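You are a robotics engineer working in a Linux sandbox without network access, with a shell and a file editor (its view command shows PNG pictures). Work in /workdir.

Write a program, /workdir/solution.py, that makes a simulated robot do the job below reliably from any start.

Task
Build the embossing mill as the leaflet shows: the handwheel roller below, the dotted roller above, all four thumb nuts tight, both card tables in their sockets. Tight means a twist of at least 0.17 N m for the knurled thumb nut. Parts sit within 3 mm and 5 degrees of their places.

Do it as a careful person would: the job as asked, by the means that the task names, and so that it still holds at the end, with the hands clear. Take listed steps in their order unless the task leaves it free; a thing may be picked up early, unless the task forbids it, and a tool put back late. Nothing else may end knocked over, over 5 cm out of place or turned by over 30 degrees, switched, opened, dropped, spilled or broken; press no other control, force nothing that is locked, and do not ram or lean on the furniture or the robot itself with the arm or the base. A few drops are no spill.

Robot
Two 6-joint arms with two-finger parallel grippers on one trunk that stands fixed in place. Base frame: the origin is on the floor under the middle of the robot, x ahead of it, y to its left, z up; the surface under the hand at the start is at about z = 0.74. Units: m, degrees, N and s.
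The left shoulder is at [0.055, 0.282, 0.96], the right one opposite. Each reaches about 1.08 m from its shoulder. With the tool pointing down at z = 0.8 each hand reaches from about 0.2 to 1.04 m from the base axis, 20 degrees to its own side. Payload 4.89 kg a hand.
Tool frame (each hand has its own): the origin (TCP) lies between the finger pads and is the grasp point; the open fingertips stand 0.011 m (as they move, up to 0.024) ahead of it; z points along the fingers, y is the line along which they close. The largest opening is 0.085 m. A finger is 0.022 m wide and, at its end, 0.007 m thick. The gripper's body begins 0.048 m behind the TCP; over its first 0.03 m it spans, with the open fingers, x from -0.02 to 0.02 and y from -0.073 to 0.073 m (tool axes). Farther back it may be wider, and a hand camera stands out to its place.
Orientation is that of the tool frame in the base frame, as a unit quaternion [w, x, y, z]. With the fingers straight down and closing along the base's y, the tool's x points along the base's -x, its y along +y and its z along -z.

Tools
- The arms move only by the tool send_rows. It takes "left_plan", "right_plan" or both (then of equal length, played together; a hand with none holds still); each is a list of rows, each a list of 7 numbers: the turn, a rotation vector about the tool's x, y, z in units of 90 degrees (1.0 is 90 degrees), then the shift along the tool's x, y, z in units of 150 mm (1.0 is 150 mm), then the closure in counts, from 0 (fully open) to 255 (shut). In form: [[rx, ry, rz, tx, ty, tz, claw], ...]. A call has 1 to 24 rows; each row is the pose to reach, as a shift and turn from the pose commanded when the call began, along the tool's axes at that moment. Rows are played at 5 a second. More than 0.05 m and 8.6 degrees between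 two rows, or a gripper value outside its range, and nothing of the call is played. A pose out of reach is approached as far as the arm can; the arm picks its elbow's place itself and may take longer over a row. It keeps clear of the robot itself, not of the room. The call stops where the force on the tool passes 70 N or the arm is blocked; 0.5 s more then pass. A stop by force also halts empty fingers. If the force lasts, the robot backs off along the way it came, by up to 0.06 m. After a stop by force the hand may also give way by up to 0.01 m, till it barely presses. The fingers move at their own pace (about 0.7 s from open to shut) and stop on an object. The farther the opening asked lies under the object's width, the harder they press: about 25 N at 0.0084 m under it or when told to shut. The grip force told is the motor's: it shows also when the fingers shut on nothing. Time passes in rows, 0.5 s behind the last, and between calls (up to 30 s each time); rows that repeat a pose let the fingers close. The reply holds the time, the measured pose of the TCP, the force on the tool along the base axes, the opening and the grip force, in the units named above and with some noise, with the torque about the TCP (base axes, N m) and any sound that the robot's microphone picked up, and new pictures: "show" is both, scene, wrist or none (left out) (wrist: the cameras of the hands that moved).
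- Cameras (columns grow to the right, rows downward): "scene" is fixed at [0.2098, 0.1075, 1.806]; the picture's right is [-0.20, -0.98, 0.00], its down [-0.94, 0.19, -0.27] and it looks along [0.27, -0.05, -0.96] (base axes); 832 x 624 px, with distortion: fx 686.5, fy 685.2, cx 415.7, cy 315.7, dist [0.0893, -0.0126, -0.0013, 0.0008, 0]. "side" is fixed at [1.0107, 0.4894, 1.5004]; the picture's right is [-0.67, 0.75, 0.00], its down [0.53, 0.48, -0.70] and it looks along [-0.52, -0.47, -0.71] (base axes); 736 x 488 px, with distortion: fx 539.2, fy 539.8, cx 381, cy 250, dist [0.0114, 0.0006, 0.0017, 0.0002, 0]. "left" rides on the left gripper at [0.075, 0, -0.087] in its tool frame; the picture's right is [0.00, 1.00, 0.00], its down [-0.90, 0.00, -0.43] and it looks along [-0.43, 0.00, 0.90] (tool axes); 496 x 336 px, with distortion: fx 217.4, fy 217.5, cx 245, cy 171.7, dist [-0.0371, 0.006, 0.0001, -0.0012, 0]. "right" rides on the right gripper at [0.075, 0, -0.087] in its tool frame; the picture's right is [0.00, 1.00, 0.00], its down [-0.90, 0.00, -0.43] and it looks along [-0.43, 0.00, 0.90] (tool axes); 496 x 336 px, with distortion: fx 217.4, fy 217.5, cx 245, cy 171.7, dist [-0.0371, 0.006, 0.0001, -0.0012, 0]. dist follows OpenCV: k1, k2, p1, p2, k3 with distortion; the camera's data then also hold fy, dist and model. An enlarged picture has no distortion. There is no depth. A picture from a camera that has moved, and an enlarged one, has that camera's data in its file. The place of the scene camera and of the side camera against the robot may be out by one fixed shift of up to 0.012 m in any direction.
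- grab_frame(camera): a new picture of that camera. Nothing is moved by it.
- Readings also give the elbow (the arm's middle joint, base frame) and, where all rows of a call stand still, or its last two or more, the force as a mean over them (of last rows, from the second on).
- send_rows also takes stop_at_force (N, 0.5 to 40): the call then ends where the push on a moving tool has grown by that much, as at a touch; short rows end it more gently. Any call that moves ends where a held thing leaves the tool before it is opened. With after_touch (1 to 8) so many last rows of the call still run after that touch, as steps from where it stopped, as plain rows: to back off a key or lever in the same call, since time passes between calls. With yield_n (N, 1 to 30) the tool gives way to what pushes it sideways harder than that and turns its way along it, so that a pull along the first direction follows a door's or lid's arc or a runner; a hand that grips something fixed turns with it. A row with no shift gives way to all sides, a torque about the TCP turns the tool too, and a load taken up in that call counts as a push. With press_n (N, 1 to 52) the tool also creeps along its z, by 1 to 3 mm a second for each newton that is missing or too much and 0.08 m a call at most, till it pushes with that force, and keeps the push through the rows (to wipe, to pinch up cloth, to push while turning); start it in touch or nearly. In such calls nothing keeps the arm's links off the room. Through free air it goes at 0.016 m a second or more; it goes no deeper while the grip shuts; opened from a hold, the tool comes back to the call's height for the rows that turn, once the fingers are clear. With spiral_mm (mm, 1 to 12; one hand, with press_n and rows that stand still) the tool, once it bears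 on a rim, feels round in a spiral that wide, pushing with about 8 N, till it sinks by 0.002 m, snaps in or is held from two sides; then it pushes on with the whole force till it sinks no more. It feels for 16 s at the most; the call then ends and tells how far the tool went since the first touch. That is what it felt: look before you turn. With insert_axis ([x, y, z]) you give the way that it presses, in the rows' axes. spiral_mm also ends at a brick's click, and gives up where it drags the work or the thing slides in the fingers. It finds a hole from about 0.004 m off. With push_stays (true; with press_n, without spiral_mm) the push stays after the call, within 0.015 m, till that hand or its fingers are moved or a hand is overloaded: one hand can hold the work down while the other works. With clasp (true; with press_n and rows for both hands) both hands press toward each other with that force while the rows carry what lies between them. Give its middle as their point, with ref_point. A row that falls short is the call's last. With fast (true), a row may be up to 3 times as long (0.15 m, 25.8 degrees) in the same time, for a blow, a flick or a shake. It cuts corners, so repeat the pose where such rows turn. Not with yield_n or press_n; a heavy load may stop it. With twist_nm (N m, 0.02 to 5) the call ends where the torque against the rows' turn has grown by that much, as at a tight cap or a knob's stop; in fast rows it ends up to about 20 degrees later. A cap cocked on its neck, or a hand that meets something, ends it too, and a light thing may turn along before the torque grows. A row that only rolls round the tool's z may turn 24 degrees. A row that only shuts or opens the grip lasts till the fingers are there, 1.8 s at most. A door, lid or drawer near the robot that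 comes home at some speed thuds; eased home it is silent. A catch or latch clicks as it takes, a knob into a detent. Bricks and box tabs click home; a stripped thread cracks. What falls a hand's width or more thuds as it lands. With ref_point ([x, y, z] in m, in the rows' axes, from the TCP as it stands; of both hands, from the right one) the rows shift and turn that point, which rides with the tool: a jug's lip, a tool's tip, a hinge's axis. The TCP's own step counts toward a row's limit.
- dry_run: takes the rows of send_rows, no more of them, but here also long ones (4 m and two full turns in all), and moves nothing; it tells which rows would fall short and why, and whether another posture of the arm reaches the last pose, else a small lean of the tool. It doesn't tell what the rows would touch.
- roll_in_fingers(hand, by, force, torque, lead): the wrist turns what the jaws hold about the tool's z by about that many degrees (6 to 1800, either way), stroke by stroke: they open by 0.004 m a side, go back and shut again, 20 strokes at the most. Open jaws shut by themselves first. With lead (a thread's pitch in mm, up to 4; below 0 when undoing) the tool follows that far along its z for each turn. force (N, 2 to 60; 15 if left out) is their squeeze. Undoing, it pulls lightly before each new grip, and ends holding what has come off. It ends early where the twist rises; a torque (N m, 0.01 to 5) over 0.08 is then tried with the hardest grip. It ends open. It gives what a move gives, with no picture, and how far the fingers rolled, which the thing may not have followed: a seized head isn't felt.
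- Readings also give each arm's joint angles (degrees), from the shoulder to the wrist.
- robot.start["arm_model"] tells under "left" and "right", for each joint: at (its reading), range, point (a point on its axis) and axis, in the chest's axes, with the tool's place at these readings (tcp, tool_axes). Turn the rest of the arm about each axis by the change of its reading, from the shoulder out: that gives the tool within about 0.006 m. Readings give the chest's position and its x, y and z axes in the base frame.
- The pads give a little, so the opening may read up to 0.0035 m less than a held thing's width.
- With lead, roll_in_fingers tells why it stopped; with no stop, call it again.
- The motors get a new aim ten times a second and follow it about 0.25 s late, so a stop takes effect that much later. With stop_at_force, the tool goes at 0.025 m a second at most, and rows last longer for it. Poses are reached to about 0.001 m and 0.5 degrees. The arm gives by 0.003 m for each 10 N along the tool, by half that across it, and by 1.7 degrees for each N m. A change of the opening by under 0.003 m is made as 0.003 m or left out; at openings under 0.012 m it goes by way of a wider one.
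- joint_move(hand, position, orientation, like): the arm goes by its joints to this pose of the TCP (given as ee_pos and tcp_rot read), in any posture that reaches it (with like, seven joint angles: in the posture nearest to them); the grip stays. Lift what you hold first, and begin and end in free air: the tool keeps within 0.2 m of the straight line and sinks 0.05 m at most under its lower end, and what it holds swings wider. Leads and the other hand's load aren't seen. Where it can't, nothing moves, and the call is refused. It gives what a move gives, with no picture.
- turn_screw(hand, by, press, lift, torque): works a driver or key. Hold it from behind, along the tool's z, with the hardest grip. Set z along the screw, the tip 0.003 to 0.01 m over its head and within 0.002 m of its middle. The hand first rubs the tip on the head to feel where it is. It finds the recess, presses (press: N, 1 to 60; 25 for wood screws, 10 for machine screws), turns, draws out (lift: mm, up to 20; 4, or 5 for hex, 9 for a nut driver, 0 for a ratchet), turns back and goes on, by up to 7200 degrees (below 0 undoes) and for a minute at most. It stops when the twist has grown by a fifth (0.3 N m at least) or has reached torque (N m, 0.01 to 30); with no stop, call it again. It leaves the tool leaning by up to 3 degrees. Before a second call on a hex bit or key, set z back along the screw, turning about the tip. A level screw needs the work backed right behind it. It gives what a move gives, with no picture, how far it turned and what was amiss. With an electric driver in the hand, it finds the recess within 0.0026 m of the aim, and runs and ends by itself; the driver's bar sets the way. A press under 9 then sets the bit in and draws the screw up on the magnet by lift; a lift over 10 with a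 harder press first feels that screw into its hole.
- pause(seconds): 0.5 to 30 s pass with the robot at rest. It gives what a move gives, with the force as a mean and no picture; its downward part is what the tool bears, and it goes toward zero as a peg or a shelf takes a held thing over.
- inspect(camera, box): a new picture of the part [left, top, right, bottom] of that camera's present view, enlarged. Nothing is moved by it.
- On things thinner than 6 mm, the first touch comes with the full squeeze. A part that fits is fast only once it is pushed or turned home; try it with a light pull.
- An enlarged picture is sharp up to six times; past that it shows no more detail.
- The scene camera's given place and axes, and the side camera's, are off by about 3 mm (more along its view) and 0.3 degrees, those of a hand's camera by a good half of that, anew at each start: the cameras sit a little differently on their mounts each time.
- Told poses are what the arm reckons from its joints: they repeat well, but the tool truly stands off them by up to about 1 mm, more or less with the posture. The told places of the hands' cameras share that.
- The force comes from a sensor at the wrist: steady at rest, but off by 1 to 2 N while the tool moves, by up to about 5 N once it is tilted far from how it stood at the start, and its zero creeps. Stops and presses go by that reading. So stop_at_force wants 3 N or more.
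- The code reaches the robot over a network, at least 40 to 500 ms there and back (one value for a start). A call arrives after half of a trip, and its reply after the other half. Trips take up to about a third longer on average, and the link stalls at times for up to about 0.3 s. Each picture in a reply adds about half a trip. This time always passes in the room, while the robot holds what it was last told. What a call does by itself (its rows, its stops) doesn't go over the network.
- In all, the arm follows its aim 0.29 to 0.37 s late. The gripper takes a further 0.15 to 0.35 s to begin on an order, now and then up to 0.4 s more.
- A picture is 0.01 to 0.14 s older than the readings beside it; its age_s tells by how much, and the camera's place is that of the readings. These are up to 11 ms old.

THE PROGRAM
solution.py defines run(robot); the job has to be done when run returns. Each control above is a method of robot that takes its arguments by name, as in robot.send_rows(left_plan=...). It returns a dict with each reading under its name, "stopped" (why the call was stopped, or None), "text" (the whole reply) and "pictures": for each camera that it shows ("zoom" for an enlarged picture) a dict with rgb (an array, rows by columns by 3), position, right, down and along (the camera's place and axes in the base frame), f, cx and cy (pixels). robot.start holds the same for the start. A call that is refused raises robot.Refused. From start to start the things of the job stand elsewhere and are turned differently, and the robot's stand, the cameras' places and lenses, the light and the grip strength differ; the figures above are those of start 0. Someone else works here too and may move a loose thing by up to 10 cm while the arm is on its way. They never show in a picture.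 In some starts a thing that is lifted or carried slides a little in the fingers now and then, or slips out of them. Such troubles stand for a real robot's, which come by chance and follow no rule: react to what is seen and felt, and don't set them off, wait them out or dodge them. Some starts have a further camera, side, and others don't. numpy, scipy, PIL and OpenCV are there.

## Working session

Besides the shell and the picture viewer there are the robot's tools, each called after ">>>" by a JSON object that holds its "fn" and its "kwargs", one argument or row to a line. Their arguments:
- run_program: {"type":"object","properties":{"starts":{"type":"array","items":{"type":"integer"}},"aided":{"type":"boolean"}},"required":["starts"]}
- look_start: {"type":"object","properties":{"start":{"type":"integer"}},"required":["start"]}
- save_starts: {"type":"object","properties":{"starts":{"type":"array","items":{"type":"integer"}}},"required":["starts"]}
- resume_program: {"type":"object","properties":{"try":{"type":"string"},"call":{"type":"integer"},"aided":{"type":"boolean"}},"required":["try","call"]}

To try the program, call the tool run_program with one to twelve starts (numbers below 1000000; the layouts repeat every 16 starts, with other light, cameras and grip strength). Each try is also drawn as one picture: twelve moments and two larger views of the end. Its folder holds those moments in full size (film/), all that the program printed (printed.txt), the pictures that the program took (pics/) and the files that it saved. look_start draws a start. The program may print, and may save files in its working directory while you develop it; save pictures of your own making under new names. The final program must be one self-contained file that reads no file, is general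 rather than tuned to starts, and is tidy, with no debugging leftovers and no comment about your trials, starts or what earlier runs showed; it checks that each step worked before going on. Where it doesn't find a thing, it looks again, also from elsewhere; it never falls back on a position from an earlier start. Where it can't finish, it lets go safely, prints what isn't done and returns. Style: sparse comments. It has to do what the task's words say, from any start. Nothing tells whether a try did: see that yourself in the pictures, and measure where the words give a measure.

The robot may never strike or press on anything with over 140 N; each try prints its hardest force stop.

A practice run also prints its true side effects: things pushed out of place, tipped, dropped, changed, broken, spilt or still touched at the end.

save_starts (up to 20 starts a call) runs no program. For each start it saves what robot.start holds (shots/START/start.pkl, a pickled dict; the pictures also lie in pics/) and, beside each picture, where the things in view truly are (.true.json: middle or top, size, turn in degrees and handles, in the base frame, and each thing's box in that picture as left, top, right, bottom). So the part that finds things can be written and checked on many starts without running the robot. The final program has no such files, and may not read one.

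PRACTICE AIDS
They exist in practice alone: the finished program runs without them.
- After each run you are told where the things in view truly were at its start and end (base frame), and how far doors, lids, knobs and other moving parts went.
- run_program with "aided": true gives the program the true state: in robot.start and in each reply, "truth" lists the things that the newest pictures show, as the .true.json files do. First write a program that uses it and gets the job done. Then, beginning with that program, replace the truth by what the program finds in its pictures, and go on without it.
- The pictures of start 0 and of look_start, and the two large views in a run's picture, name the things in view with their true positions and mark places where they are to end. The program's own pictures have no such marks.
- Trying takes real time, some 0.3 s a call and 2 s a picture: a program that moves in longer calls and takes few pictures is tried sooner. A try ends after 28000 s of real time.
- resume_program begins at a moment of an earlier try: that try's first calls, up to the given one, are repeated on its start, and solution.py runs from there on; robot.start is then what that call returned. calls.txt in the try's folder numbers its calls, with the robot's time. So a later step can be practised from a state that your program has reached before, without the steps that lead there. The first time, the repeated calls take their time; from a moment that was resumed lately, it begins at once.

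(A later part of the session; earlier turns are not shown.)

```bash
cd /workdir && wc -l src/*.py && cat src/g_job.py
```

```text
  205 src/a_geom.py
  197 src/b_models.py
  179 src/c_fit.py
  289 src/d_find.py
  160 src/e_arm.py
  143 src/f_plan.py
  462 src/g_job.py
 1635 total


# ---------------------------------------------------------------- the job

TABLE_TOP, PITCH, SEATED, TIGHT = 0.74, MM, 0.15, 0.18
ALL_ROUND = (0, 45, -45, 90, -90, 135, -135)


def spot_base(camera):
    """The pose of the green base as this camera sees it, or None."""
    lo, hi = np.array([0.1, -0.6, TABLE_TOP + 0.027]), np.array([1.1, 0.6, 0])
    top, filled = overhead([camera.picture()], lo, hi, 1000)
    green = cv2.morphologyEx(np.uint8(filled & (likeness(top.log, GREEN) > 0.5)), cv2.MORPH_OPEN, np.ones((5, 5)))
    blobs = cv2.findContours(green, cv2.RETR_EXTERNAL, cv2.CHAIN_APPROX_SIMPLE)[0]
    for blob in sorted(blobs, key=cv2.contourArea, reverse=True)[:2]:
        (u, v), (w, h), spin = cv2.minAreaRect(blob)
        yaw = (90 - spin + 90 * (w > h)) % 180 - 90
        at = pose((lo[0] + u * MM, hi[1] - v * MM, TABLE_TOP + 9 * MM), turn(EZ, yaw))
        views, basis = [camera.picture(box(at[:3, 3] + 0.04 * EZ, (0.1, 0.1, 0.05)))], freedom((5, 5, 0), (0, 0, 2))
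        at = polish(views, BASE, search(views, BASE, at, basis), basis)
        if support(views, BASE, at, slack=0.6)[0] > 0.35 and min(w, h) > 100:
            return at
    return None


class Job:
    def __init__(self, robot):
        self.robot, self.scene = robot, Camera(robot, "scene")
        self.arms = [Arm(robot, hand) for hand in HANDS]
        self.arm, self.drift = self.arms[0], np.eye(4)
        self.loose, self.doubts, self.built, self.cleared = [], [], [], []

    @property
    def site(self):
        return Site(self.arm.board, self.drift, self.built)

    def free_slots(self, kind):
        return [slot for slot in kind.slots if not any(slot is taken for _, taken in self.built)]

    # -------- moving about

    def room(self, but=None):
        return Room(self.arm, self.site, [p for p in self.loose if p is not but])

    def travel(self, target):
        """Goes up, and across to the target or to a safe height over it."""
        arm = self.arm
        first, *rest = self.room().route(arm.at, target, arm.load)
        try:
            if gap(arm.at, first) > 5 * MM:
                arm.move(first, step=0.03)
        except Short:
            arm.move(shifted(arm.outward(first), 0.02 * EX), step=0.02)
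        arm.move(*rest)

    def park(self):
        """Takes the hand out of the scene camera's way."""
        x, z = (0.76, 0.36) if self.scene.wide.eye[0] < 0.5 else (0.42, 0.48)
        aside = pose((x, self.arm.board[1, 3] + (0.52 if self.arm.side > 0 else -0.38), TABLE_TOP + z), DOWN)
        if gap(self.arm.at, aside) > 0.02:
            self.travel(aside)

    def use(self, arm):
        if arm is not self.arm:
            self.park()
            self.arm = arm

    def look(self, point, half, choices=((-5, 30), (-8, -38)), distance=0.25, counts=(1, 1), yaws=ALL_ROUND):
        """Pictures of a box, from the first choice of pitches that the arm can take; none if there is no such."""
        arm, room, views = self.arm, self.room(), []
        for pitches, more, yaw in itertools.product(choices, (0, 0.05), yaws):
            tools = [arm.vantage(point, yaw * arm.side, pitch, distance + more) for pitch in pitches]
            if all(room.admits(t) and room.clearance(t, WIDEST) > 5 * MM for t in tools) and room.passable(tools):
                arm.opening = WIDEST
                for tool in tools:
                    self.travel(tool)
                    views += arm.tiles(point, half, counts)
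                break
        return views

    # -------- finding things

    def find_base(self):
        for lift in (0, 0.1, 0.1):
            for arm in self.arms if lift else ():
                arm.move(shifted(arm.at, (0.05, 0, lift)))
            for camera in [self.scene] + self.arms:
                seen = spot_base(camera)
                if seen is not None:
                    return seen, camera
        raise Trouble("the base isn't to be seen")

    def begin(self):
        """Finds the base, and measures by it how each camera truly sits."""
        seen, camera = self.find_base()
        for arm in self.arms:
            arm.board = seen
        for arm in self.arms[::-1]:
            self.use(arm)
            middle, views = arm.board[:3, 3] + 0.04 * EZ, []
            for yaw, pitch in ((-85, 0), (-85, 40), (0, 45), (85, 40), (85, 0)):
                views += self.look(middle, (0.058, 0.083, 0.04), [[pitch]], yaws=(yaw, 0.7 * yaw, 0.4 * yaw))
            if len(views) < 3:
                raise Trouble("the base is out of reach")
            arm.board, arm.mount = calibrate(views, BASE, search(views, BASE, seen, freedom((7, 7, 2), (0, 0, 1))))
            if support(views, BASE, arm.board, slack=0.5)[0] < 0.3:
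                raise Trouble("the base doesn't look as it should")
        self.park()
        seen = seen if camera is self.scene else spot_base(self.scene)
        if seen is not None:
            told = self.scene.wide.told
            self.scene.mount = inv(told) @ shifted(told, self.arm.board[:3, 3] - seen[:3, 3])

    def note_base(self, base):
        moved = inv(self.arm.board) @ base
        self.drift = pose(moved[:3, 3] * (1, 1, 0), turn(EZ, heading(moved[:3, 0])))

    def sure(self, kind=None):
        return [p for p in self.loose if p.score > SURE and kind in (None, p.kind)]

    def survey(self, thorough=False):
        """Finds the loose parts with the scene camera, and with the hands' cameras where that won't do."""
        def collect():
            finders = [Finder(views, self.site, point - half, point + half) for views, point, half in sights]
            self.loose = gather(finders, {k: len(self.free_slots(k)) for k in KINDS if self.free_slots(k)}, self.doubts)

        self.park()
        middle = self.arm.board[:3, 3] + (-0.045, 0, 0.012)
        sights = [(self.scene.tiles(middle, (0.255, 0.52, 0), (2, 4)), middle, np.array([0.23, 0.49, 0]))]
        collect()
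        if thorough or any(len(self.sure(k)) < len(self.free_slots(k)) for k in KINDS):
            for arm in sorted(self.arms, key=lambda a: a is not self.arm):
                self.use(arm)
                for y, width in ((0.1, 0.13), (0.35, 0.2)):
                    point, half = middle + y * arm.side * EY, np.array([0.23, width, 0])
                    views = self.look(point - 0.02 * EX, half + (0.03, 0.03, 0), [[0], [-12], [12]], 0.46, (2, 2))
                    sights += [(views, point, half)] if views else []
            collect()

    def search_mill(self, kind):
        """Looks on the mill itself: finishes a part that sits on its place, or gives one that lies there loose."""
        middle = self.site.base[:3, 3] + 0.04 * EZ
        views = self.look(middle, (0.09, 0.125, 0.04), distance=0.27, counts=(1, 2))
        if not views:
            return None
        base, hints = self.sight_base(views, []), []
        for slot, up in itertools.product(self.free_slots(kind), {0, kind.rise}):
            hints.append(base @ shifted(slot, EZ * up))
            fit = refit(views, kind, hints[-1], freedom((1, 1, 2), 1), self.site.covers())
            if fit.score - doubted(fit, self.doubts) > CLEAR and kind.sits(fit.at, base @ slot, kind.rise):
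                self.doubts.append(fit._replace(score=0.08))
                return self.finish(kind, slot)
        part = identify(views, self.site, kind, middle, np.array([0.075, 0.105, 0]), self.sure(), hints)
        return part._replace(score=part.score - doubted(part, self.doubts)) if part.score > SURE else None

    def search(self, kind, troubles):
        """Finds everything anew, looking the harder the more often that was needed."""
        stray = self.search_mill(kind)
        self.park()
        seen = spot_base(self.scene)
        if seen is not None and (gap(seen, self.site.base) > 3 * MM or angle(seen, self.site.base) > 2):
            self.note_base(seen)
        self.survey(thorough=troubles % 3 == 2)
        if stray and (stray.score > CLEAR or not self.sure(kind)):
            self.loose = [p for p in self.loose if self.site.possible(p, [stray])]
            self.loose.append(stray._replace(score=1.0) if stray.score > CLEAR else stray)
        tables = [p for p in self.sure(TABLE) if all(gap(p.at, c) > 0.02 for c in self.cleared)]
        if kind is NUT and troubles > 1 and tables and self.free_slots(NUT) and not self.sure(NUT):
            self.move_aside(min(tables, key=lambda p: min((gap(p.at, d.at) for d in self.doubts), default=0)))
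            self.doubts = []
            self.survey()

    def examine(self, rough):
        """Looks at a part from close by. Gives its exact pose, and corrects those of its neighbours."""
        kind, point, site = rough.kind, rough.at[:3, 3], self.site
        half = max(1.25 * kind.shape.size + 0.008, 0.04)
        views = self.look(point, (half, half, 0))
        if not views:
            return None
        others = [p for p in self.loose if p is not rough]
        part = identify(views, site, kind, point, np.array([0.03, 0.03, 0]), [p for p in others if p.score > SURE], [rough.at])
        if part.score < SURE:
            self.doubts.append(rough._replace(score=0.12))
            raise Trouble(f"the {kind.name} isn't where it seemed to be")
        self.loose, covers = [part], site.covers([part])
        for other in others:
            if support(views, other.kind.shape, other.at, covers)[1] > 60:
                fit = refit(views, other.kind, other.at, freedom((2, 2, 3), (4, 4, 2)), covers)
                other = other._replace(at=fit.at) if fit.score > 0.45 else other
            self.loose += [other] if site.possible(other, [part]) else []
        return part

    def sight_base(self, views, covers):
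        """The base's pose as these views show it."""
        site = self.site
        basis = freedom((0.5, 0.5, 0.25), (0, 0, 0.1))
        base = polish(views, BASE, site.base, basis, site.covers()[1:] + covers, (1.2, 1, 0.7, 0.5, 0.3, 0.2, 0.2))
        self.note_base(base)
        return base

    # -------- handling

    def pick(self, part, plan):
        arm, kind, width = self.arm, part.kind, plan.grasp.width
        before = part.at @ plan.grasp.at @ pose((0, 0, -0.045))
        self.travel(before)
        arm.opening = plan.opening
        arm.move(before)
        views = [arm.picture(apply(part.at, 1.3 * kind.skin))]
        fit = refit(views, kind, part.at, freedom((0.7, 0.7, 0.1), (0, 0, 0.3)), self.site.covers())
        if fit.score < 0.33 or gap(fit.at, part.at) > 2.5 * MM:
            raise Trouble(f"the {kind.name} has moved")
        tool = fit.at @ plan.grasp.at
        if arm.move(tool, step=0.005, stop_at_force=6) and gap(arm.at, tool) > 2.5 * MM:
            raise Trouble(f"the fingers met something on their way to the {kind.name}")
        arm.jaws(width - 10 * MM)
        if not arm.holds(width):
            raise Trouble(f"the fingers missed the {kind.name}")
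        arm.load = Load(kind, inv(arm.at) @ fit.at, width)
        self.loose = [p for p in self.loose if p is not part]
        self.doubts = [p for p in self.doubts if gap(p.at, part.at) > 0.04]
        if arm.move(shifted(arm.at, EZ * 0.015), step=0.005, stop_at_force=18):
            self.let_go()
            raise Trouble(f"the {kind.name} doesn't come free")

    def feel_load(self):
        """Measures how the part sits in the fingers. Gives the picture."""
        arm, (kind, held, width) = self.arm, self.arm.load
        if not arm.holds(width):
            raise Trouble(f"the {kind.name} has slipped out")
        at, axes = arm.at @ held, arm.at[:3, :3]
        views = [arm.picture(apply(at, 1.1 * kind.skin + 4 * MM * np.sign(kind.skin)))]
        calm = refit(views, kind, at, freedom((0.7, 0.4, 0.25), (0.3, 0.7, 0.3), axes))
        slid = [refit(views, kind, at, freedom((4, 0.4, 4), (1, 6, 0.5), axes)) for _ in range(3)]
        fit = max(slid + [calm], key=lambda f: f.score * (1.2 if f is calm else 1))
        if fit.score < 0.3:
            raise Trouble(f"the {kind.name} doesn't sit in the fingers as it should")
        arm.load = Load(kind, inv(arm.at) @ fit.at, width)
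        return views[0]

    def aim(self, goal):
        """Measures the held part and the base from one place. Gives the tool pose that seats the part."""
        arm, close = self.arm, self.feel_load()
        view = arm.picture(box(apply(self.site.base, goal[:3, 3] * (0.5, 0.5, 0) + 0.04 * EZ), (0.06, 0.07, 0.03)))
        view.pose = close.pose
        load = [(arm.load.kind.shape, arm.at @ arm.load.held, MM)]
        base = self.sight_base([view], load)
        share, seen = support([view], BASE, base, self.site.covers()[1:] + load)
        if share < 0.25 and seen > 40:
            raise Trouble("the base has moved")
        return base @ goal @ inv(arm.load.held)

    def lower(self, seat, spiral):
        """Brings the load down till the tool is at this height. Tells whether it got there."""
        arm, kind = self.arm, self.arm.load.kind
        if kind.entry < 0.02:
            arm.move(shifted(arm.at, EZ * (seat - 0.5 * MM - arm.at[2, 3])), step=MM, stop_at_force=4)
        before = np.inf
        while seat + 1.8 * MM < arm.at[2, 3] < before - MM and arm.holds(arm.load.width):
            before = arm.at[2, 3]
            arm.press(kind.push, spiral)
        return arm.at[2, 3] <= seat + 1.8 * MM

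    def let_go(self):
        arm = self.arm
        arm.jaws(release(arm.load.width if arm.load else arm.read("width")))
        arm.load = None
        arm.move(arm.at @ pose((0, 0, -0.035)), step=0.015)

    def insert(self, goal):
        """Sets the held part on its place; goal is its pose on the base."""
        arm, (kind, taken, width) = self.arm, self.arm.load
        self.travel(self.site.base @ goal @ inv(taken))
        for spiral in (3, 4, 5):
            seated, room = self.aim(goal), self.room()
            slid = gap(arm.load.held, taken) > 8 * MM or angle(arm.load.held, taken) > 8
            if slid or room.clearance(seated, width) < -3 * MM or not room.admits(seated):
                raise Trouble(f"the {kind.name} has slid in the fingers")
            arm.move(shifted(seated, EZ * (kind.entry + 5 * MM)), step=0.01)
            seated = self.aim(goal)
            arm.move(shifted(seated, EZ * (kind.entry + 3 * MM)))
            if self.lower(seated[2, 3], spiral):
                return self.let_go()
            arm.move(shifted(arm.at, EZ * (seated[2, 3] + kind.entry + 6 * MM - arm.at[2, 3])), step=0.005)
        raise Trouble(f"the {kind.name} doesn't go into its place")

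    def lay_down(self, goal, above=0.012):
        arm, (kind, held, _) = self.arm, self.arm.load
        tool = goal @ inv(held)
        self.travel(tool)
        arm.move(shifted(tool, EZ * above), step=0.03)
        arm.move(shifted(tool, -EZ * above * 0.7), step=MM, stop_at_force=4)
        self.loose.append(Part(kind, arm.at @ held, 1.0))
        self.let_go()

    def clear_hand(self):
        """Lays down what the hand still holds, and opens it."""
        arm = self.arm
        if arm.load and arm.holds(arm.load.width):
            (kind, held, width), room = arm.load, self.room()
            plan = room.plan(kind, None, room.spots(kind), [Grasp(inv(held), width, 0)])
            if plan:
                return self.lay_down(plan.goal, 0.025)
            arm.move(shifted(arm.at, -EZ * 0.12), step=2 * MM, stop_at_force=4)
        if arm.load or arm.read("finger_force") > 5:
            self.let_go()

    def tighten(self, slot):
        """Turns the nut that sits on this stud till it is tight."""
        arm, width, seat = self.arm, NUT.grasps[0].width, self.site.base @ slot
        upright = [swing(arm.at[:3, 2], -EZ) @ arm.at[:3, :3], DOWN]
        above = min((pose(seat[:3, 3] + 0.06 * EZ, rot) for rot in upright), key=lambda t: not arm.reaches(t))
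        arm.opening = release(width)
        self.travel(above)
        views = [arm.picture(box(seat[:3, 3], 0.022))]
        nut = refit(views, NUT, shifted(seat, EZ * NUT.rise), freedom((0.2, 0.2, 2), 0))
        rise = nut.at[2, 3] - seat[2, 3]
        if nut.score * right_way_up(views, nut.at) < 0.35 or rise > NUT.rise + 4 * MM:
            raise Trouble("the thumb nut doesn't sit on its stud")
        lowest = seat[2, 3] + fingertip(width) - 3 * MM
        arm.move(pose((*seat[:2, 3], lowest + np.clip(rise, 0, NUT.rise)), above[:3, :3]), step=0.005, stop_at_force=6)
        for _ in range(14):
            sink = np.clip(arm.at[2, 3] - lowest, 0, PITCH * 295 / 360)
            if arm.stroke(width, 295, sink=sink, twist_nm=SEATED) and arm.stroke(width, 110, pace=5, twist_nm=TIGHT):
                # A stop on twist swings back a little, so the last stroke runs on till the pads slip.
                arm.stroke(width, 60, pace=4)
                return self.let_go()
        raise Trouble("the thumb nut doesn't get tight")

    def seen_in_place(self, kind, slot):
        """Whether the present view, or else a look from two sides, shows the part on its place."""
        place, half = self.site.base @ slot, np.abs(kind.skin).max(0)
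        views = [self.arm.picture(box(place[:3, 3], 1.2 * half + 5 * MM))]
        for again in (True, False):
            fit = refit(views, kind, place, freedom((0.5, 0.5, 1), 0.4), self.site.covers())
            if fit.score > 0.35 and kind.sits(fit.at, place):
                return True
            if again:
                views = self.look(place[:3, 3], np.maximum(half, (0.05, 0.05, 0.01))) or views
                place = self.sight_base(views, [(kind.shape, place, MM)]) @ slot
        return False

    # -------- the steps

    def approach(self, part):
        """Examines a part with each arm that can, the nearer one first."""
        side = part.at[1, 3] - self.arm.board[1, 3] + 0.04 * self.arm.side
        for arm in sorted(self.arms, key=lambda a: -a.side * side):
            self.use(arm)
            found = self.examine(part)
            if found:
                part = found
                yield part

    def set_down_free(self, part, chance=0.0):
        """Takes a part to a free spot, as nearly upright as can be. Tells whether there was a way."""
        plan = self.room(part).plan(part.kind, part.at, self.room().spots(part.kind), part.kind.grasps, chance)
        if plan:
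            self.pick(part, plan)
            self.travel(plan.goal @ inv(self.arm.load.held))
            self.feel_load()
            self.lay_down(plan.goal)
            self.cleared.append(plan.goal)
        return bool(plan)

    def move_aside(self, part):
        if not any(self.set_down_free(p) for p in self.approach(part)):
            raise Trouble(f"the {part.kind.name} is in the way")

    def carry_home(self, part, chance):
        """Takes a part to one of its places, if there is a good way. Gives that place."""
        kind, base, side = part.kind, self.site.base, self.arm.side
        slots = sorted(self.free_slots(kind), key=lambda s: -s[1, 3] * side)
        for slot in slots:
            if kind.sits(part.at, base @ slot, kind.rise):
                self.loose = [p for p in self.loose if p is not part]
                return slot
        goals = [(3.0 * (s[1, 3] * side < 0), base @ shifted(s, EZ * kind.rise) @ t) for s in slots[:2] for t in kind.twins]
        plan = self.room(part).plan(kind, part.at, goals, kind.grasps, chance)
        if not plan or plan.cost > 70:
            return None
        self.pick(part, plan)
        self.insert(inv(base) @ plan.goal)
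        return min(slots, key=lambda s: gap(base @ s, plan.goal))

    def finish(self, kind, slot):
        """Tightens a nut that is on its stud, and checks the part."""
        if kind is NUT:
            self.tighten(slot)
        self.travel(self.arm.at)
        if not self.seen_in_place(kind, slot):
            raise Trouble(f"the {kind.name} isn't on its place")
        self.built.append((kind, slot))

    def fit_one(self, kind, chance):
        """Fits one part of this kind, or brings it or what blocks it to a better place."""
        def liking(p):
            near = (p.at[1, 3] - self.arm.board[1, 3]) * self.arm.side > -0.04
            return p.score + 0.1 * near * (p.score > CLEAR) + 0.01 * chance * RNG.random()

        part = max((p for p in self.loose if p.kind is kind), key=liking, default=None)
        if part is None:
            raise Trouble(f"no {kind.name} is to be seen")
        self.doubts.append(part._replace(score=0.08))
        for part in self.approach(part):
            slot = self.carry_home(part, chance)
            if slot is not None:
                return self.finish(kind, slot)
            if self.set_down_free(part, chance):
                return
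        others = [(p.kind.shape.distance(apply(inv(p.at) @ part.at, kind.skin)).min(), p) for p in self.loose if p is not part]
        room, nearest = min(others, key=lambda o: o[0] + 0.002 * chance * RNG.random(), default=(np.inf, None))
        if room > 0.06:
            raise Trouble(f"there is no way to take the {kind.name}")
        self.move_aside(nearest)

    def fit_all(self, kind):
        troubles, troubled = 0, False
        for _ in range(len(kind.slots) + 24):
            try:
                if troubled:
                    self.clear_hand()
                    self.search(kind, troubles)
                if self.free_slots(kind):
                    self.fit_one(kind, np.clip(4.0 * (troubles - 1), 0, 12))
                troubled = False
            except (Trouble, self.robot.Refused) as why:
                print(f"{why}; trying again")
                troubles, troubled = troubles + 1, True
            if not self.free_slots(kind):
                return
        raise Trouble(f"the {kind.name} couldn't be fitted")

    def build(self):
        for last in (False, False, True):
            try:
                self.begin()
                self.survey()
                break
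            except (Trouble, self.robot.Refused) as why:
                if last:
                    raise
                print(f"{why}; trying again")
                self.retire()
        for kind in KINDS:
            self.fit_all(kind)

    def retire(self):
        if self.arm.board is not None:
            self.clear_hand()
            self.park()


def run(robot):
    job = Job(robot)
    for step in (job.build, job.retire):
        try:
            step()
        except Exception as why:
            print(f"stopped: {why}")
    missing = [kind.name for kind in KINDS for _ in job.free_slots(kind)]
    print(f"not done: {', '.join(missing)}" if missing else "all parts are fitted and the nuts are tight")
```

```bash
cd /workdir && cat src/a_geom.py src/b_models.py
```

```text
"""Builds the embossing mill: finds each part by its edges, sets it in place and checks it."""
import functools
import itertools
from collections import namedtuple

import cv2
import numpy as np
from scipy import ndimage
from scipy.spatial.distance import cdist
from scipy.spatial.transform import Rotation

MM = 1e-3
EX, EY, EZ = np.eye(3)
HANDS = ("left", "right")
RNG = np.random.default_rng(0)
DOWN = np.diag([-1.0, 1.0, -1.0])
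WIDEST, HAND_LENGTH, WRIST_AHEAD, WRIST_ASIDE = 0.085, 0.242, 0.1, 0.133


# ---------------------------------------------------------------- poses (4 x 4, metres)

def unit(v):
    v = np.asarray(v, float)
    return v / np.maximum(np.linalg.norm(v, axis=-1, keepdims=True), 1e-12)


def turn(axis, degrees):
    return Rotation.from_rotvec(unit(axis) * np.radians(degrees)).as_matrix()


def pose(p=(0, 0, 0), rot=None):
    out = np.eye(4)
    out[:3, 3] = p
    if rot is not None:
        out[:3, :3] = rot
    return out


def inv(t):
    return pose(-t[:3, :3].T @ t[:3, 3], t[:3, :3].T)


def apply(t, points):
    return np.asarray(points) @ t[:3, :3].T + t[:3, 3]


def shifted(t, by):
    return pose(t[:3, 3] + by, t[:3, :3])


def nudged(t, delta):
    """The pose shifted by delta[:3] and turned about its own origin by the vector delta[3:]."""
    return pose(t[:3, 3] + delta[:3], Rotation.from_rotvec(delta[3:]).as_matrix() @ t[:3, :3])


def rotvec(a, b):
    return Rotation.from_matrix(b[:3, :3] @ a[:3, :3].T).as_rotvec()


def angle(a, b):
    return np.degrees(np.linalg.norm(rotvec(a, b)))


def gap(a, b):
    return np.linalg.norm(a[:3, 3] - b[:3, 3])


def between(u, v):
    return np.degrees(np.arccos(np.clip(unit(u) @ unit(v), -1, 1)))


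def swing(u, v):
    """The smallest turn that takes direction u to direction v."""
    axis = np.cross(u, v)
    if np.linalg.norm(axis) < 1e-9:
        axis = np.cross(u, EX if abs(u[0]) < 0.9 else EY)
    return turn(axis, between(u, v))


def heading(v):
    return np.degrees(np.arctan2(v[1], v[0]))


def box(middle, half):
    return middle + np.array(list(itertools.product((-1, 1), repeat=3))) * half


# ---------------------------------------------------------------- shapes (given in mm)

class Shape:
    """Boxes and rods that fill a part, and the edges that a camera sees on it."""

    def __init__(self, size):
        self.size = size * MM
        self.boxes, self.rods, self.rounds = [], [], []
        self.points, self.tangents = np.zeros((0, 3)), np.zeros((0, 3))
        self.weights = np.zeros(0)

    def add(self, points, tangents, weight):
        self.points = np.vstack([self.points, points * MM])
        self.tangents = np.vstack([self.tangents, np.broadcast_to(tangents, points.shape)])
        self.weights = np.r_[self.weights, np.full(len(points), weight)]

    def line(self, a, b, step=3.0, weight=1.0):
        a, b = np.array(a, float), np.array(b, float)
        n = max(1, int(np.linalg.norm(b - a) / step))
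        self.add(a + np.outer((np.arange(n) + 0.5) / n, b - a), unit(b - a), weight)

    def arc(self, centre, u, v, radius, degrees=360, n=16, weight=1.0):
        a = np.radians(degrees) * (np.arange(n)[:, None] + 0.5) / n
        self.add(centre + radius * (np.cos(a) * u + np.sin(a) * v), np.cos(a) * v - np.sin(a) * u, weight)

    def frame(self, lo, hi, z, inset=0.0, step=3.0, weight=1.0):
        for x in (lo[0], hi[0]):
            self.line((x, lo[1] + inset, z), (x, hi[1] - inset, z), step, weight)
        for y in (lo[1], hi[1]):
            self.line((lo[0] + inset, y, z), (hi[0] - inset, y, z), step, weight)

    def box(self, lo, hi, edges=True, step=3.0):
        lo, hi = np.minimum(lo, hi).astype(float), np.maximum(lo, hi).astype(float)
        self.boxes.append(((lo + hi) / 2 * MM, (hi - lo) / 2 * MM))
        if edges:
            self.frame(lo, hi, lo[2], step=step)
            self.frame(lo, hi, hi[2], step=step)
            for x, y in itertools.product((lo[0], hi[0]), (lo[1], hi[1])):
                self.line((x, y, lo[2]), (x, y, hi[2]), step)

    def rod(self, centre, axis, half, radius, step=3.0, weight=1.0):
        centre = np.array(centre, float)
        self.rods.append((centre * MM, axis, half * MM, radius * MM))
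        n = max(2, int(2 * half / step))
        along = np.outer((np.arange(n) + 0.5) / n * 2 * half - half, np.eye(3)[axis])
        if weight:
            self.rounds.append(((centre + along) * MM, np.eye(3)[axis], radius * MM, weight))

    def outline(self, eye):
        """Edge points, tangents and weights, with the silhouettes of the rods as seen from eye."""
        points, tangents, weights = [self.points], [self.tangents], [self.weights]
        for spine, axis, radius, weight in self.rounds:
            out = eye - spine[0]
            out -= axis * (out @ axis)
            c = min(radius / max(np.linalg.norm(out), 1e-6), 1.0)
            for side in (-1, 1):
                points.append(spine + radius * (c * unit(out) + side * np.sqrt(1 - c * c) * np.cross(axis, unit(out))))
                tangents.append(np.broadcast_to(axis, spine.shape))
                weights.append(np.full(len(spine), weight))
        return np.vstack(points), np.vstack(tangents), np.concatenate(weights)

    def hides(self, eye, points, grow):
        """Which points lie behind or inside this shape (grown by so much), seen from eye."""
        ray = points - eye
        ray = np.where(np.abs(ray) < 1e-9, 1e-9, ray)
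        hidden = np.zeros(len(points), bool)
        for centre, half in self.boxes:
            a, b = (centre - half - grow - eye) / ray, (centre + half + grow - eye) / ray
            near, far = np.minimum(a, b).max(1), np.maximum(a, b).min(1)
            hidden |= (near < far) & (near < 1) & (far > 0)
        for centre, axis, half, radius in self.rods:
            across = [k for k in range(3) if k != axis]
            o, d = (eye - centre)[across], ray[:, across]
            dd, od = (d * d).sum(1), d @ o
            root = np.sqrt(np.maximum(od * od - dd * (o @ o - (radius + grow) ** 2), 0))
            a, b = [(centre[axis] + s * (half + grow) - eye[axis]) / ray[:, axis] for s in (-1, 1)]
            near = np.maximum((-od - root) / dd, np.minimum(a, b))
            far = np.minimum((-od + root) / dd, np.maximum(a, b))
            hidden |= (near < far) & (near < 1) & (far > 0)
        return hidden

    def distance(self, points):
        """Signed distance of points from the shape."""
        best = np.full(len(points), np.inf)
        offsets = [np.abs(points - centre) - half for centre, half in self.boxes]
        for centre, axis, half, radius in self.rods:
            d = points - centre
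            offsets.append(np.c_[np.abs(d[:, axis]) - half, np.linalg.norm(np.delete(d, axis, 1), axis=1) - radius])
        for q in offsets:
            best = np.minimum(best, np.linalg.norm(np.maximum(q, 0), axis=1) + np.minimum(q.max(1), 0))
        return best

    def height(self, points, floor):
        """The top of the boxes over each point, or the floor."""
        top = np.zeros(len(points)) + floor
        for centre, half in self.boxes:
            over = (np.abs(points[:, :2] - centre[:2]) < half[:2]).all(1)
            top[over] = np.maximum(top[over], centre[2] + half[2])
        return top

    def skin(self):
        return self.dotted(4 * MM)

    def dotted(self, step):
        """Points spread over the surface."""
        def spread(half):
            return np.linspace(-half, half, int(np.ceil(2 * half / step)) + 1)

        out = []
        for centre, half in self.boxes:
            grid = np.stack(np.meshgrid(*[spread(h) for h in half]), -1).reshape(-1, 3)
            out.append(centre + grid[(np.abs(grid) > half - 1e-9).any(1)])
        for centre, axis, half, radius in self.rods:
            a = np.linspace(0, 2 * np.pi, 4 * int(np.ceil(1.6 * radius / step)), endpoint=False)
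            ring = np.insert(radius * np.c_[np.cos(a), np.sin(a)], axis, 0, 1)
            out += [centre + ring + s * np.eye(3)[axis] for s in spread(half)]
        return np.vstack(out)


def block_shape(height, grooves):
    s, h = Shape(40), height / 2
    s.box((-39, -10, -h), (39, 10, h), edges=False)
    for face, end in itertools.product((-1, 1), repeat=2):
        z, groove = face * h, 5.1 if face in grooves else 0
        s.line((39 * end, -10, z), (39 * end, 10, z), 2)
        s.line((39 * end, 10 * face, -h), (39 * end, 10 * face, h))
        s.arc((28 * end, 0, z), EX, EY, 3.4)
        for k in (-1, 1):
            s.line((groove * k, 10 * end, z), (39 * k, 10 * end, z))
        if groove:
            s.line((groove * end, -10, z), (groove * end, 10, z), 1.5)
            s.arc((0, 10 * end, z), EX, -face * EZ, groove, 180, 10)
    return s


def roller_shape(wheel):
    s = Shape(90)
    s.rod((0, 0, 0), 1, 58.4, 13)
    for k in (-1, 1):
        end = 98 if wheel and k < 0 else 82
        s.arc((0, 58.4 * k, 0), EX, EZ, 13, n=28)
        s.arc((0, 59.4 * k, 0), EX, EZ, 12, n=28)
        s.rod((0, k * (59.4 + end) / 2, 0), 1, (end - 59.4) / 2, 5)
        s.arc((0, end * k, 0), EX, EZ, 4.8)
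        if wheel:
            s.arc((0, -106 + 7.5 * k, 0), EX, EZ, 21.8, n=36)
    if wheel:
        s.rod((0, -106, 0), 1, 6.5, 22.6)
    return s


def nut_shape():
    s = Shape(11)
    s.rod((0, 0, 1.5), 2, 4.4, 11.1, 1.5)
    s.rod((0, 0, 1.5), 2, 5, 10.6, weight=0)
    s.rod((0, 0, -5), 2, 1.5, 7, 1.5)
    for z, radius, n in ((6.5, 10.7, 40), (-2.9, 11.1, 40), (-6.5, 7, 24), (6.5, 3.9, 24), (-6.5, 3.5, 20)):
        s.arc((0, 0, z), EX, EY, radius, n=n)
    return s


def table_shape():
    s = Shape(56)
    s.box((-12, -30, -23.5), (12, 30, 5.5))
    s.box((-25, -56, 5.5), (25, 56, 9.5))
    for k in (-1, 1):
        s.box((-25, 52 * k, 9.5), (25, 56 * k, 23.5), step=2.5)
    return s


def base_shape():
    s = Shape(90)
    s.box((-62, -86, 0), (62, 86, 18), edges=False)
    s.box((-64, -88, 2), (64, 88, 16), edges=False)
    for k, z in itertools.product((-1, 1), (2, 16)):
        s.rod((62 * k, 0, z), 1, 84, 2, 5, 0.5)
        s.rod((0, 86 * k, z), 0, 60, 2, 5, 0.5)
    for e in (-1, 1):
        x = 42 * e
        s.frame((x - 12.5, -30.5), (x + 12.5, 30.5), 28, 1, 2.5)
        s.frame((x - 16.5, -34.5), (x + 16.5, 34.5), 28, 3, 2.5)
        for k in (-1, 1):
            s.box((x + 12.5 * k, -34.5, 18), (x + 16.5 * k, 34.5, 28), edges=False)
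            s.box((x - 12.5, 30.5 * k, 18), (x + 12.5, 34.5 * k, 28), edges=False)
            s.rod((28 * e, 70 * k, 48), 2, 30, 2.9)
            s.rod((28 * e, 70 * k, 85.5), 2, 7.5, 3.0, 1.5)
            s.arc((28 * e, 70 * k, 94), EX, EY, 2.1, n=8)
    return s


def fingertip(width):
    """How far the fingertips stand ahead of the TCP at this opening."""
    return np.sqrt((57.15 * MM) ** 2 - (width / 2 - 5.5 * MM) ** 2) - 32.5 * MM


@functools.lru_cache(64)
def gripper_shape(width, camera=False):
    s, w, tip = Shape(100), width / MM / 2, fingertip(width) / MM
    for k in (-1, 1):
        for half, inner, outer, front, back in ((11, w, w + 7, tip, tip - 38), (8, w + 7, w + 13, tip - 7, tip - 40),
                                                (14, w, w + 33, tip - 40, tip - 58), (19, 0.4 * w, 62 + w / 4, tip - 58, -92)):
            s.box((-half, inner * k, back), (half, outer * k, front), edges=False)
    s.box((-19, -40, -100), (19, 40, -47), edges=False)
    s.box((-56, -17, -123), (-30, 17, -84), edges=False)
    if camera:
        s.box((30, -17, -120), (93, 17, -83), edges=False)
    s.rod((0, 0, -150), 2, 50, 39, weight=0)
    return s


def board_shape():
    s = Shape(400)
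    s.box((-225, -380, -9), (105, 380, 0), edges=False)
    return s


def cradles_shape():
    s = Shape(200)
    for y, k in itertools.product((-183, -47, 47, 183), (-1, 1)):
        s.box((-145, y - 6, 0), (-145 + 16 * k, y + 6, 20), edges=False)
        s.box((-145 + 6 * k, y - 6, 20), (-145 + 16 * k, y + 6, 30), edges=False)
    return s


Grasp = namedtuple("Grasp", "at width cost")


def grasps_at(point, axis, width, depths, asides=(0,)):
    """Tool poses in a part's frame that close on a point along an axis, from all round it."""
    first, width = EX if abs(axis[2]) > 0.9 else EZ, width * MM
    for a, sign in itertools.product(np.arange(0, 360, 7.5), (1, -1)):
        y, z = sign * axis, turn(axis, a) @ first
        centred = pose(np.array(point) * MM - z * fingertip(width), np.c_[np.cross(y, z), y, z])
        for depth, aside in itertools.product(depths, asides):
            cost = 0.2 * np.linalg.norm(point) + (max(depths) - depth) * (1 + 0.2 * abs(aside)) + 0.05 * aside ** 2
            yield Grasp(centred @ pose((aside * MM, 0, depth * MM)), width, cost)


class Kind:
    """A kind of part: its looks, the ways it can lie, its grips, and its places on the base (mm)."""

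    def __init__(self, name, shape, colour, rests, twins, grips, slots, entry, axis=None, push=10, rise=0):
        self.name, self.shape, self.skin, self.colour, self.rests = name, shape, shape.skin, colour, rests
        self.axis, self.push, self.entry, self.rise = axis, push, entry * MM, rise * MM
        self.twins = [pose(rot=t) for t in twins]
        self.slots = [pose(np.array(s) * MM) for s in slots]
        self.grasps = [g for grip in grips for g in grasps_at(*grip)]

    def leans(self):
        """Ways to lean on something that look different, some 20 degrees apart."""
        if self.axis is not None:
            return [turn(EX, a) for a in (range(-30, 31, 10) if self.axis == 1 else range(0, 181, 20))]
        ups = [turn(EZ, 137.5 * i) @ (np.sqrt(1 - z * z), 0, z) for i, z in enumerate(np.linspace(-0.99, 0.99, 80))]
        return [swing(up, EZ) for up in ups if np.argmax([apply(t, up) @ (1, 0, 1) for t in self.twins]) == 0]

    def squared(self, at):
        """The same pose, with a round part spun about its axis till its x is level and its z points up."""
        if self.axis is None or abs(at[2, self.axis]) > 0.9999:
            return at
        axis = at[:3, self.axis]
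        x = unit(np.cross(axis, EZ))
        return pose(at[:3, 3], np.c_[x, axis, np.cross(x, axis)] if self.axis == 1 else np.c_[x, np.cross(axis, x), axis])

    def sits(self, at, place, rise=0.0):
        """Whether a part at this pose is on a place, or up to so much above it."""
        turns = [angle(at, place @ t) if self.axis is None else between(at[:3, self.axis], (place @ t)[:3, self.axis])
                 for t in self.twins]
        nearest = shifted(place, EZ * np.clip(at[2, 3] - place[2, 3], 0, rise))
        return min(turns) < (12 if self.rise else 4) and gap(at, nearest) < 2.7 * MM

    def stances(self, rest):
        """The turns about the vertical of one way to lie that look different."""
        own = [rest @ t[:3, :3] @ rest.T for t in self.twins]
        period = 360 / sum(t[2, 2] > 0.999 for t in own)
        n = int(np.ceil(np.radians(period) * self.shape.size / (4.5 * MM)))
        return [turn(EZ, period * i / n) @ rest for i in range(n)]


def make_kinds():
    """The kinds in the order of the leaflet. A grip is: point, closing axis, width, fingertip depths, side steps."""
    same, half = np.eye(3), [np.eye(3), turn(EZ, 180)]
    lying = [same, turn(EX, 90), turn(EY, 90), turn(EX, 180)]
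    ochre, red = (0.25, 0.63, 4.0, 5.4, 0.23), (0.8, -0.07, 3.8, 5.1, 0.25)

    def block(name, height, grooves, colour, z):
        depths = (6, 3, 0, -2)
        grips = [((x, 0, 0), EY, 20, depths) for x in (0, -14, 14, -28, 28)]
        grips += [((0, 0, 0), EX, 78, depths)] + [((x, 0, 0), EZ, height, depths) for x in (-16, 16)]
        both = len(grooves) == 2
        return Kind(name, block_shape(height, grooves), colour, lying[:3] if both else lying,
                    half + [turn(EX, 180), turn(EY, 180)] * both, grips, [(0, 70, z), (0, -70, z)], 94 - z + height / 2)

    def roller(name, wheel, colour, z):
        grips = [((0, y - 10 * wheel, 0), EX, 26, (8, 6, 4)) for y in (0, -15, 15, -30, 30)]
        return Kind(name, roller_shape(wheel), colour, [same], [same] if wheel else half, grips, [(0, 0, z)], 13, axis=1)

    spins = [turn(EZ, a) for a in range(0, 360, 15)]
    nut = Kind("thumb nut", nut_shape(), (0.02, 0.0, 4.3, 5.5, 0.19), [same, turn(EX, 40), turn(EX, 90), turn(EX, 180)], spins,
               [((0, 0, 1.5), t[:, 1], 21.8, (5, 3.5, 2, 0.5), (0, -4, 4, -8, 8)) for t in spins[:12]],
               [(x, y, 86.5) for x in (-28, 28) for y in (70, -70)], 8, axis=2, rise=6)
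    table = Kind("card table", table_shape(), (0.04, 0.11, 4.7, 5.7, 0.15),
                 [same] + [turn(EX, a) for a in (13, 45, 90)] + [turn(EY, a) for a in (20, 65, 90, 180)], half,
                 [((x, y, 17), EY, 4.5, (6, 4, 2, 0)) for x in (-14, 14) for y in (-54, 54)]
                 + [((0, y, 7.5), EX, 50, (8,)) for y in (0, -25, 25)]
                 + [((0, 0, -12), EX, 24, (6, 2)), ((0, 0, -12), EY, 60, (6, 2))],
                 [(-42, 0, 41.5), (42, 0, 41.5)], 10, push=5)
    return [block("lower block", 20, (1,), ochre, 28), roller("handwheel roller", True, (-0.05, -0.06, 4.1, 4.9, 0.145), 38),
            block("spacer block", 26, (-1, 1), (-0.01, -0.02, 3.5, 4.6, 0.14), 51), roller("dotted roller", False, ochre, 64),
            block("bearing cap", 16, (-1,), red, 72), nut, table]


BASE, BOARD, CRADLES, KINDS = base_shape(), board_shape(), cradles_shape(), make_kinds()
NUT, TABLE, GREEN = KINDS[5], KINDS[6], (-0.35, 0.11, 4.3, 5.7, 0.185)
```

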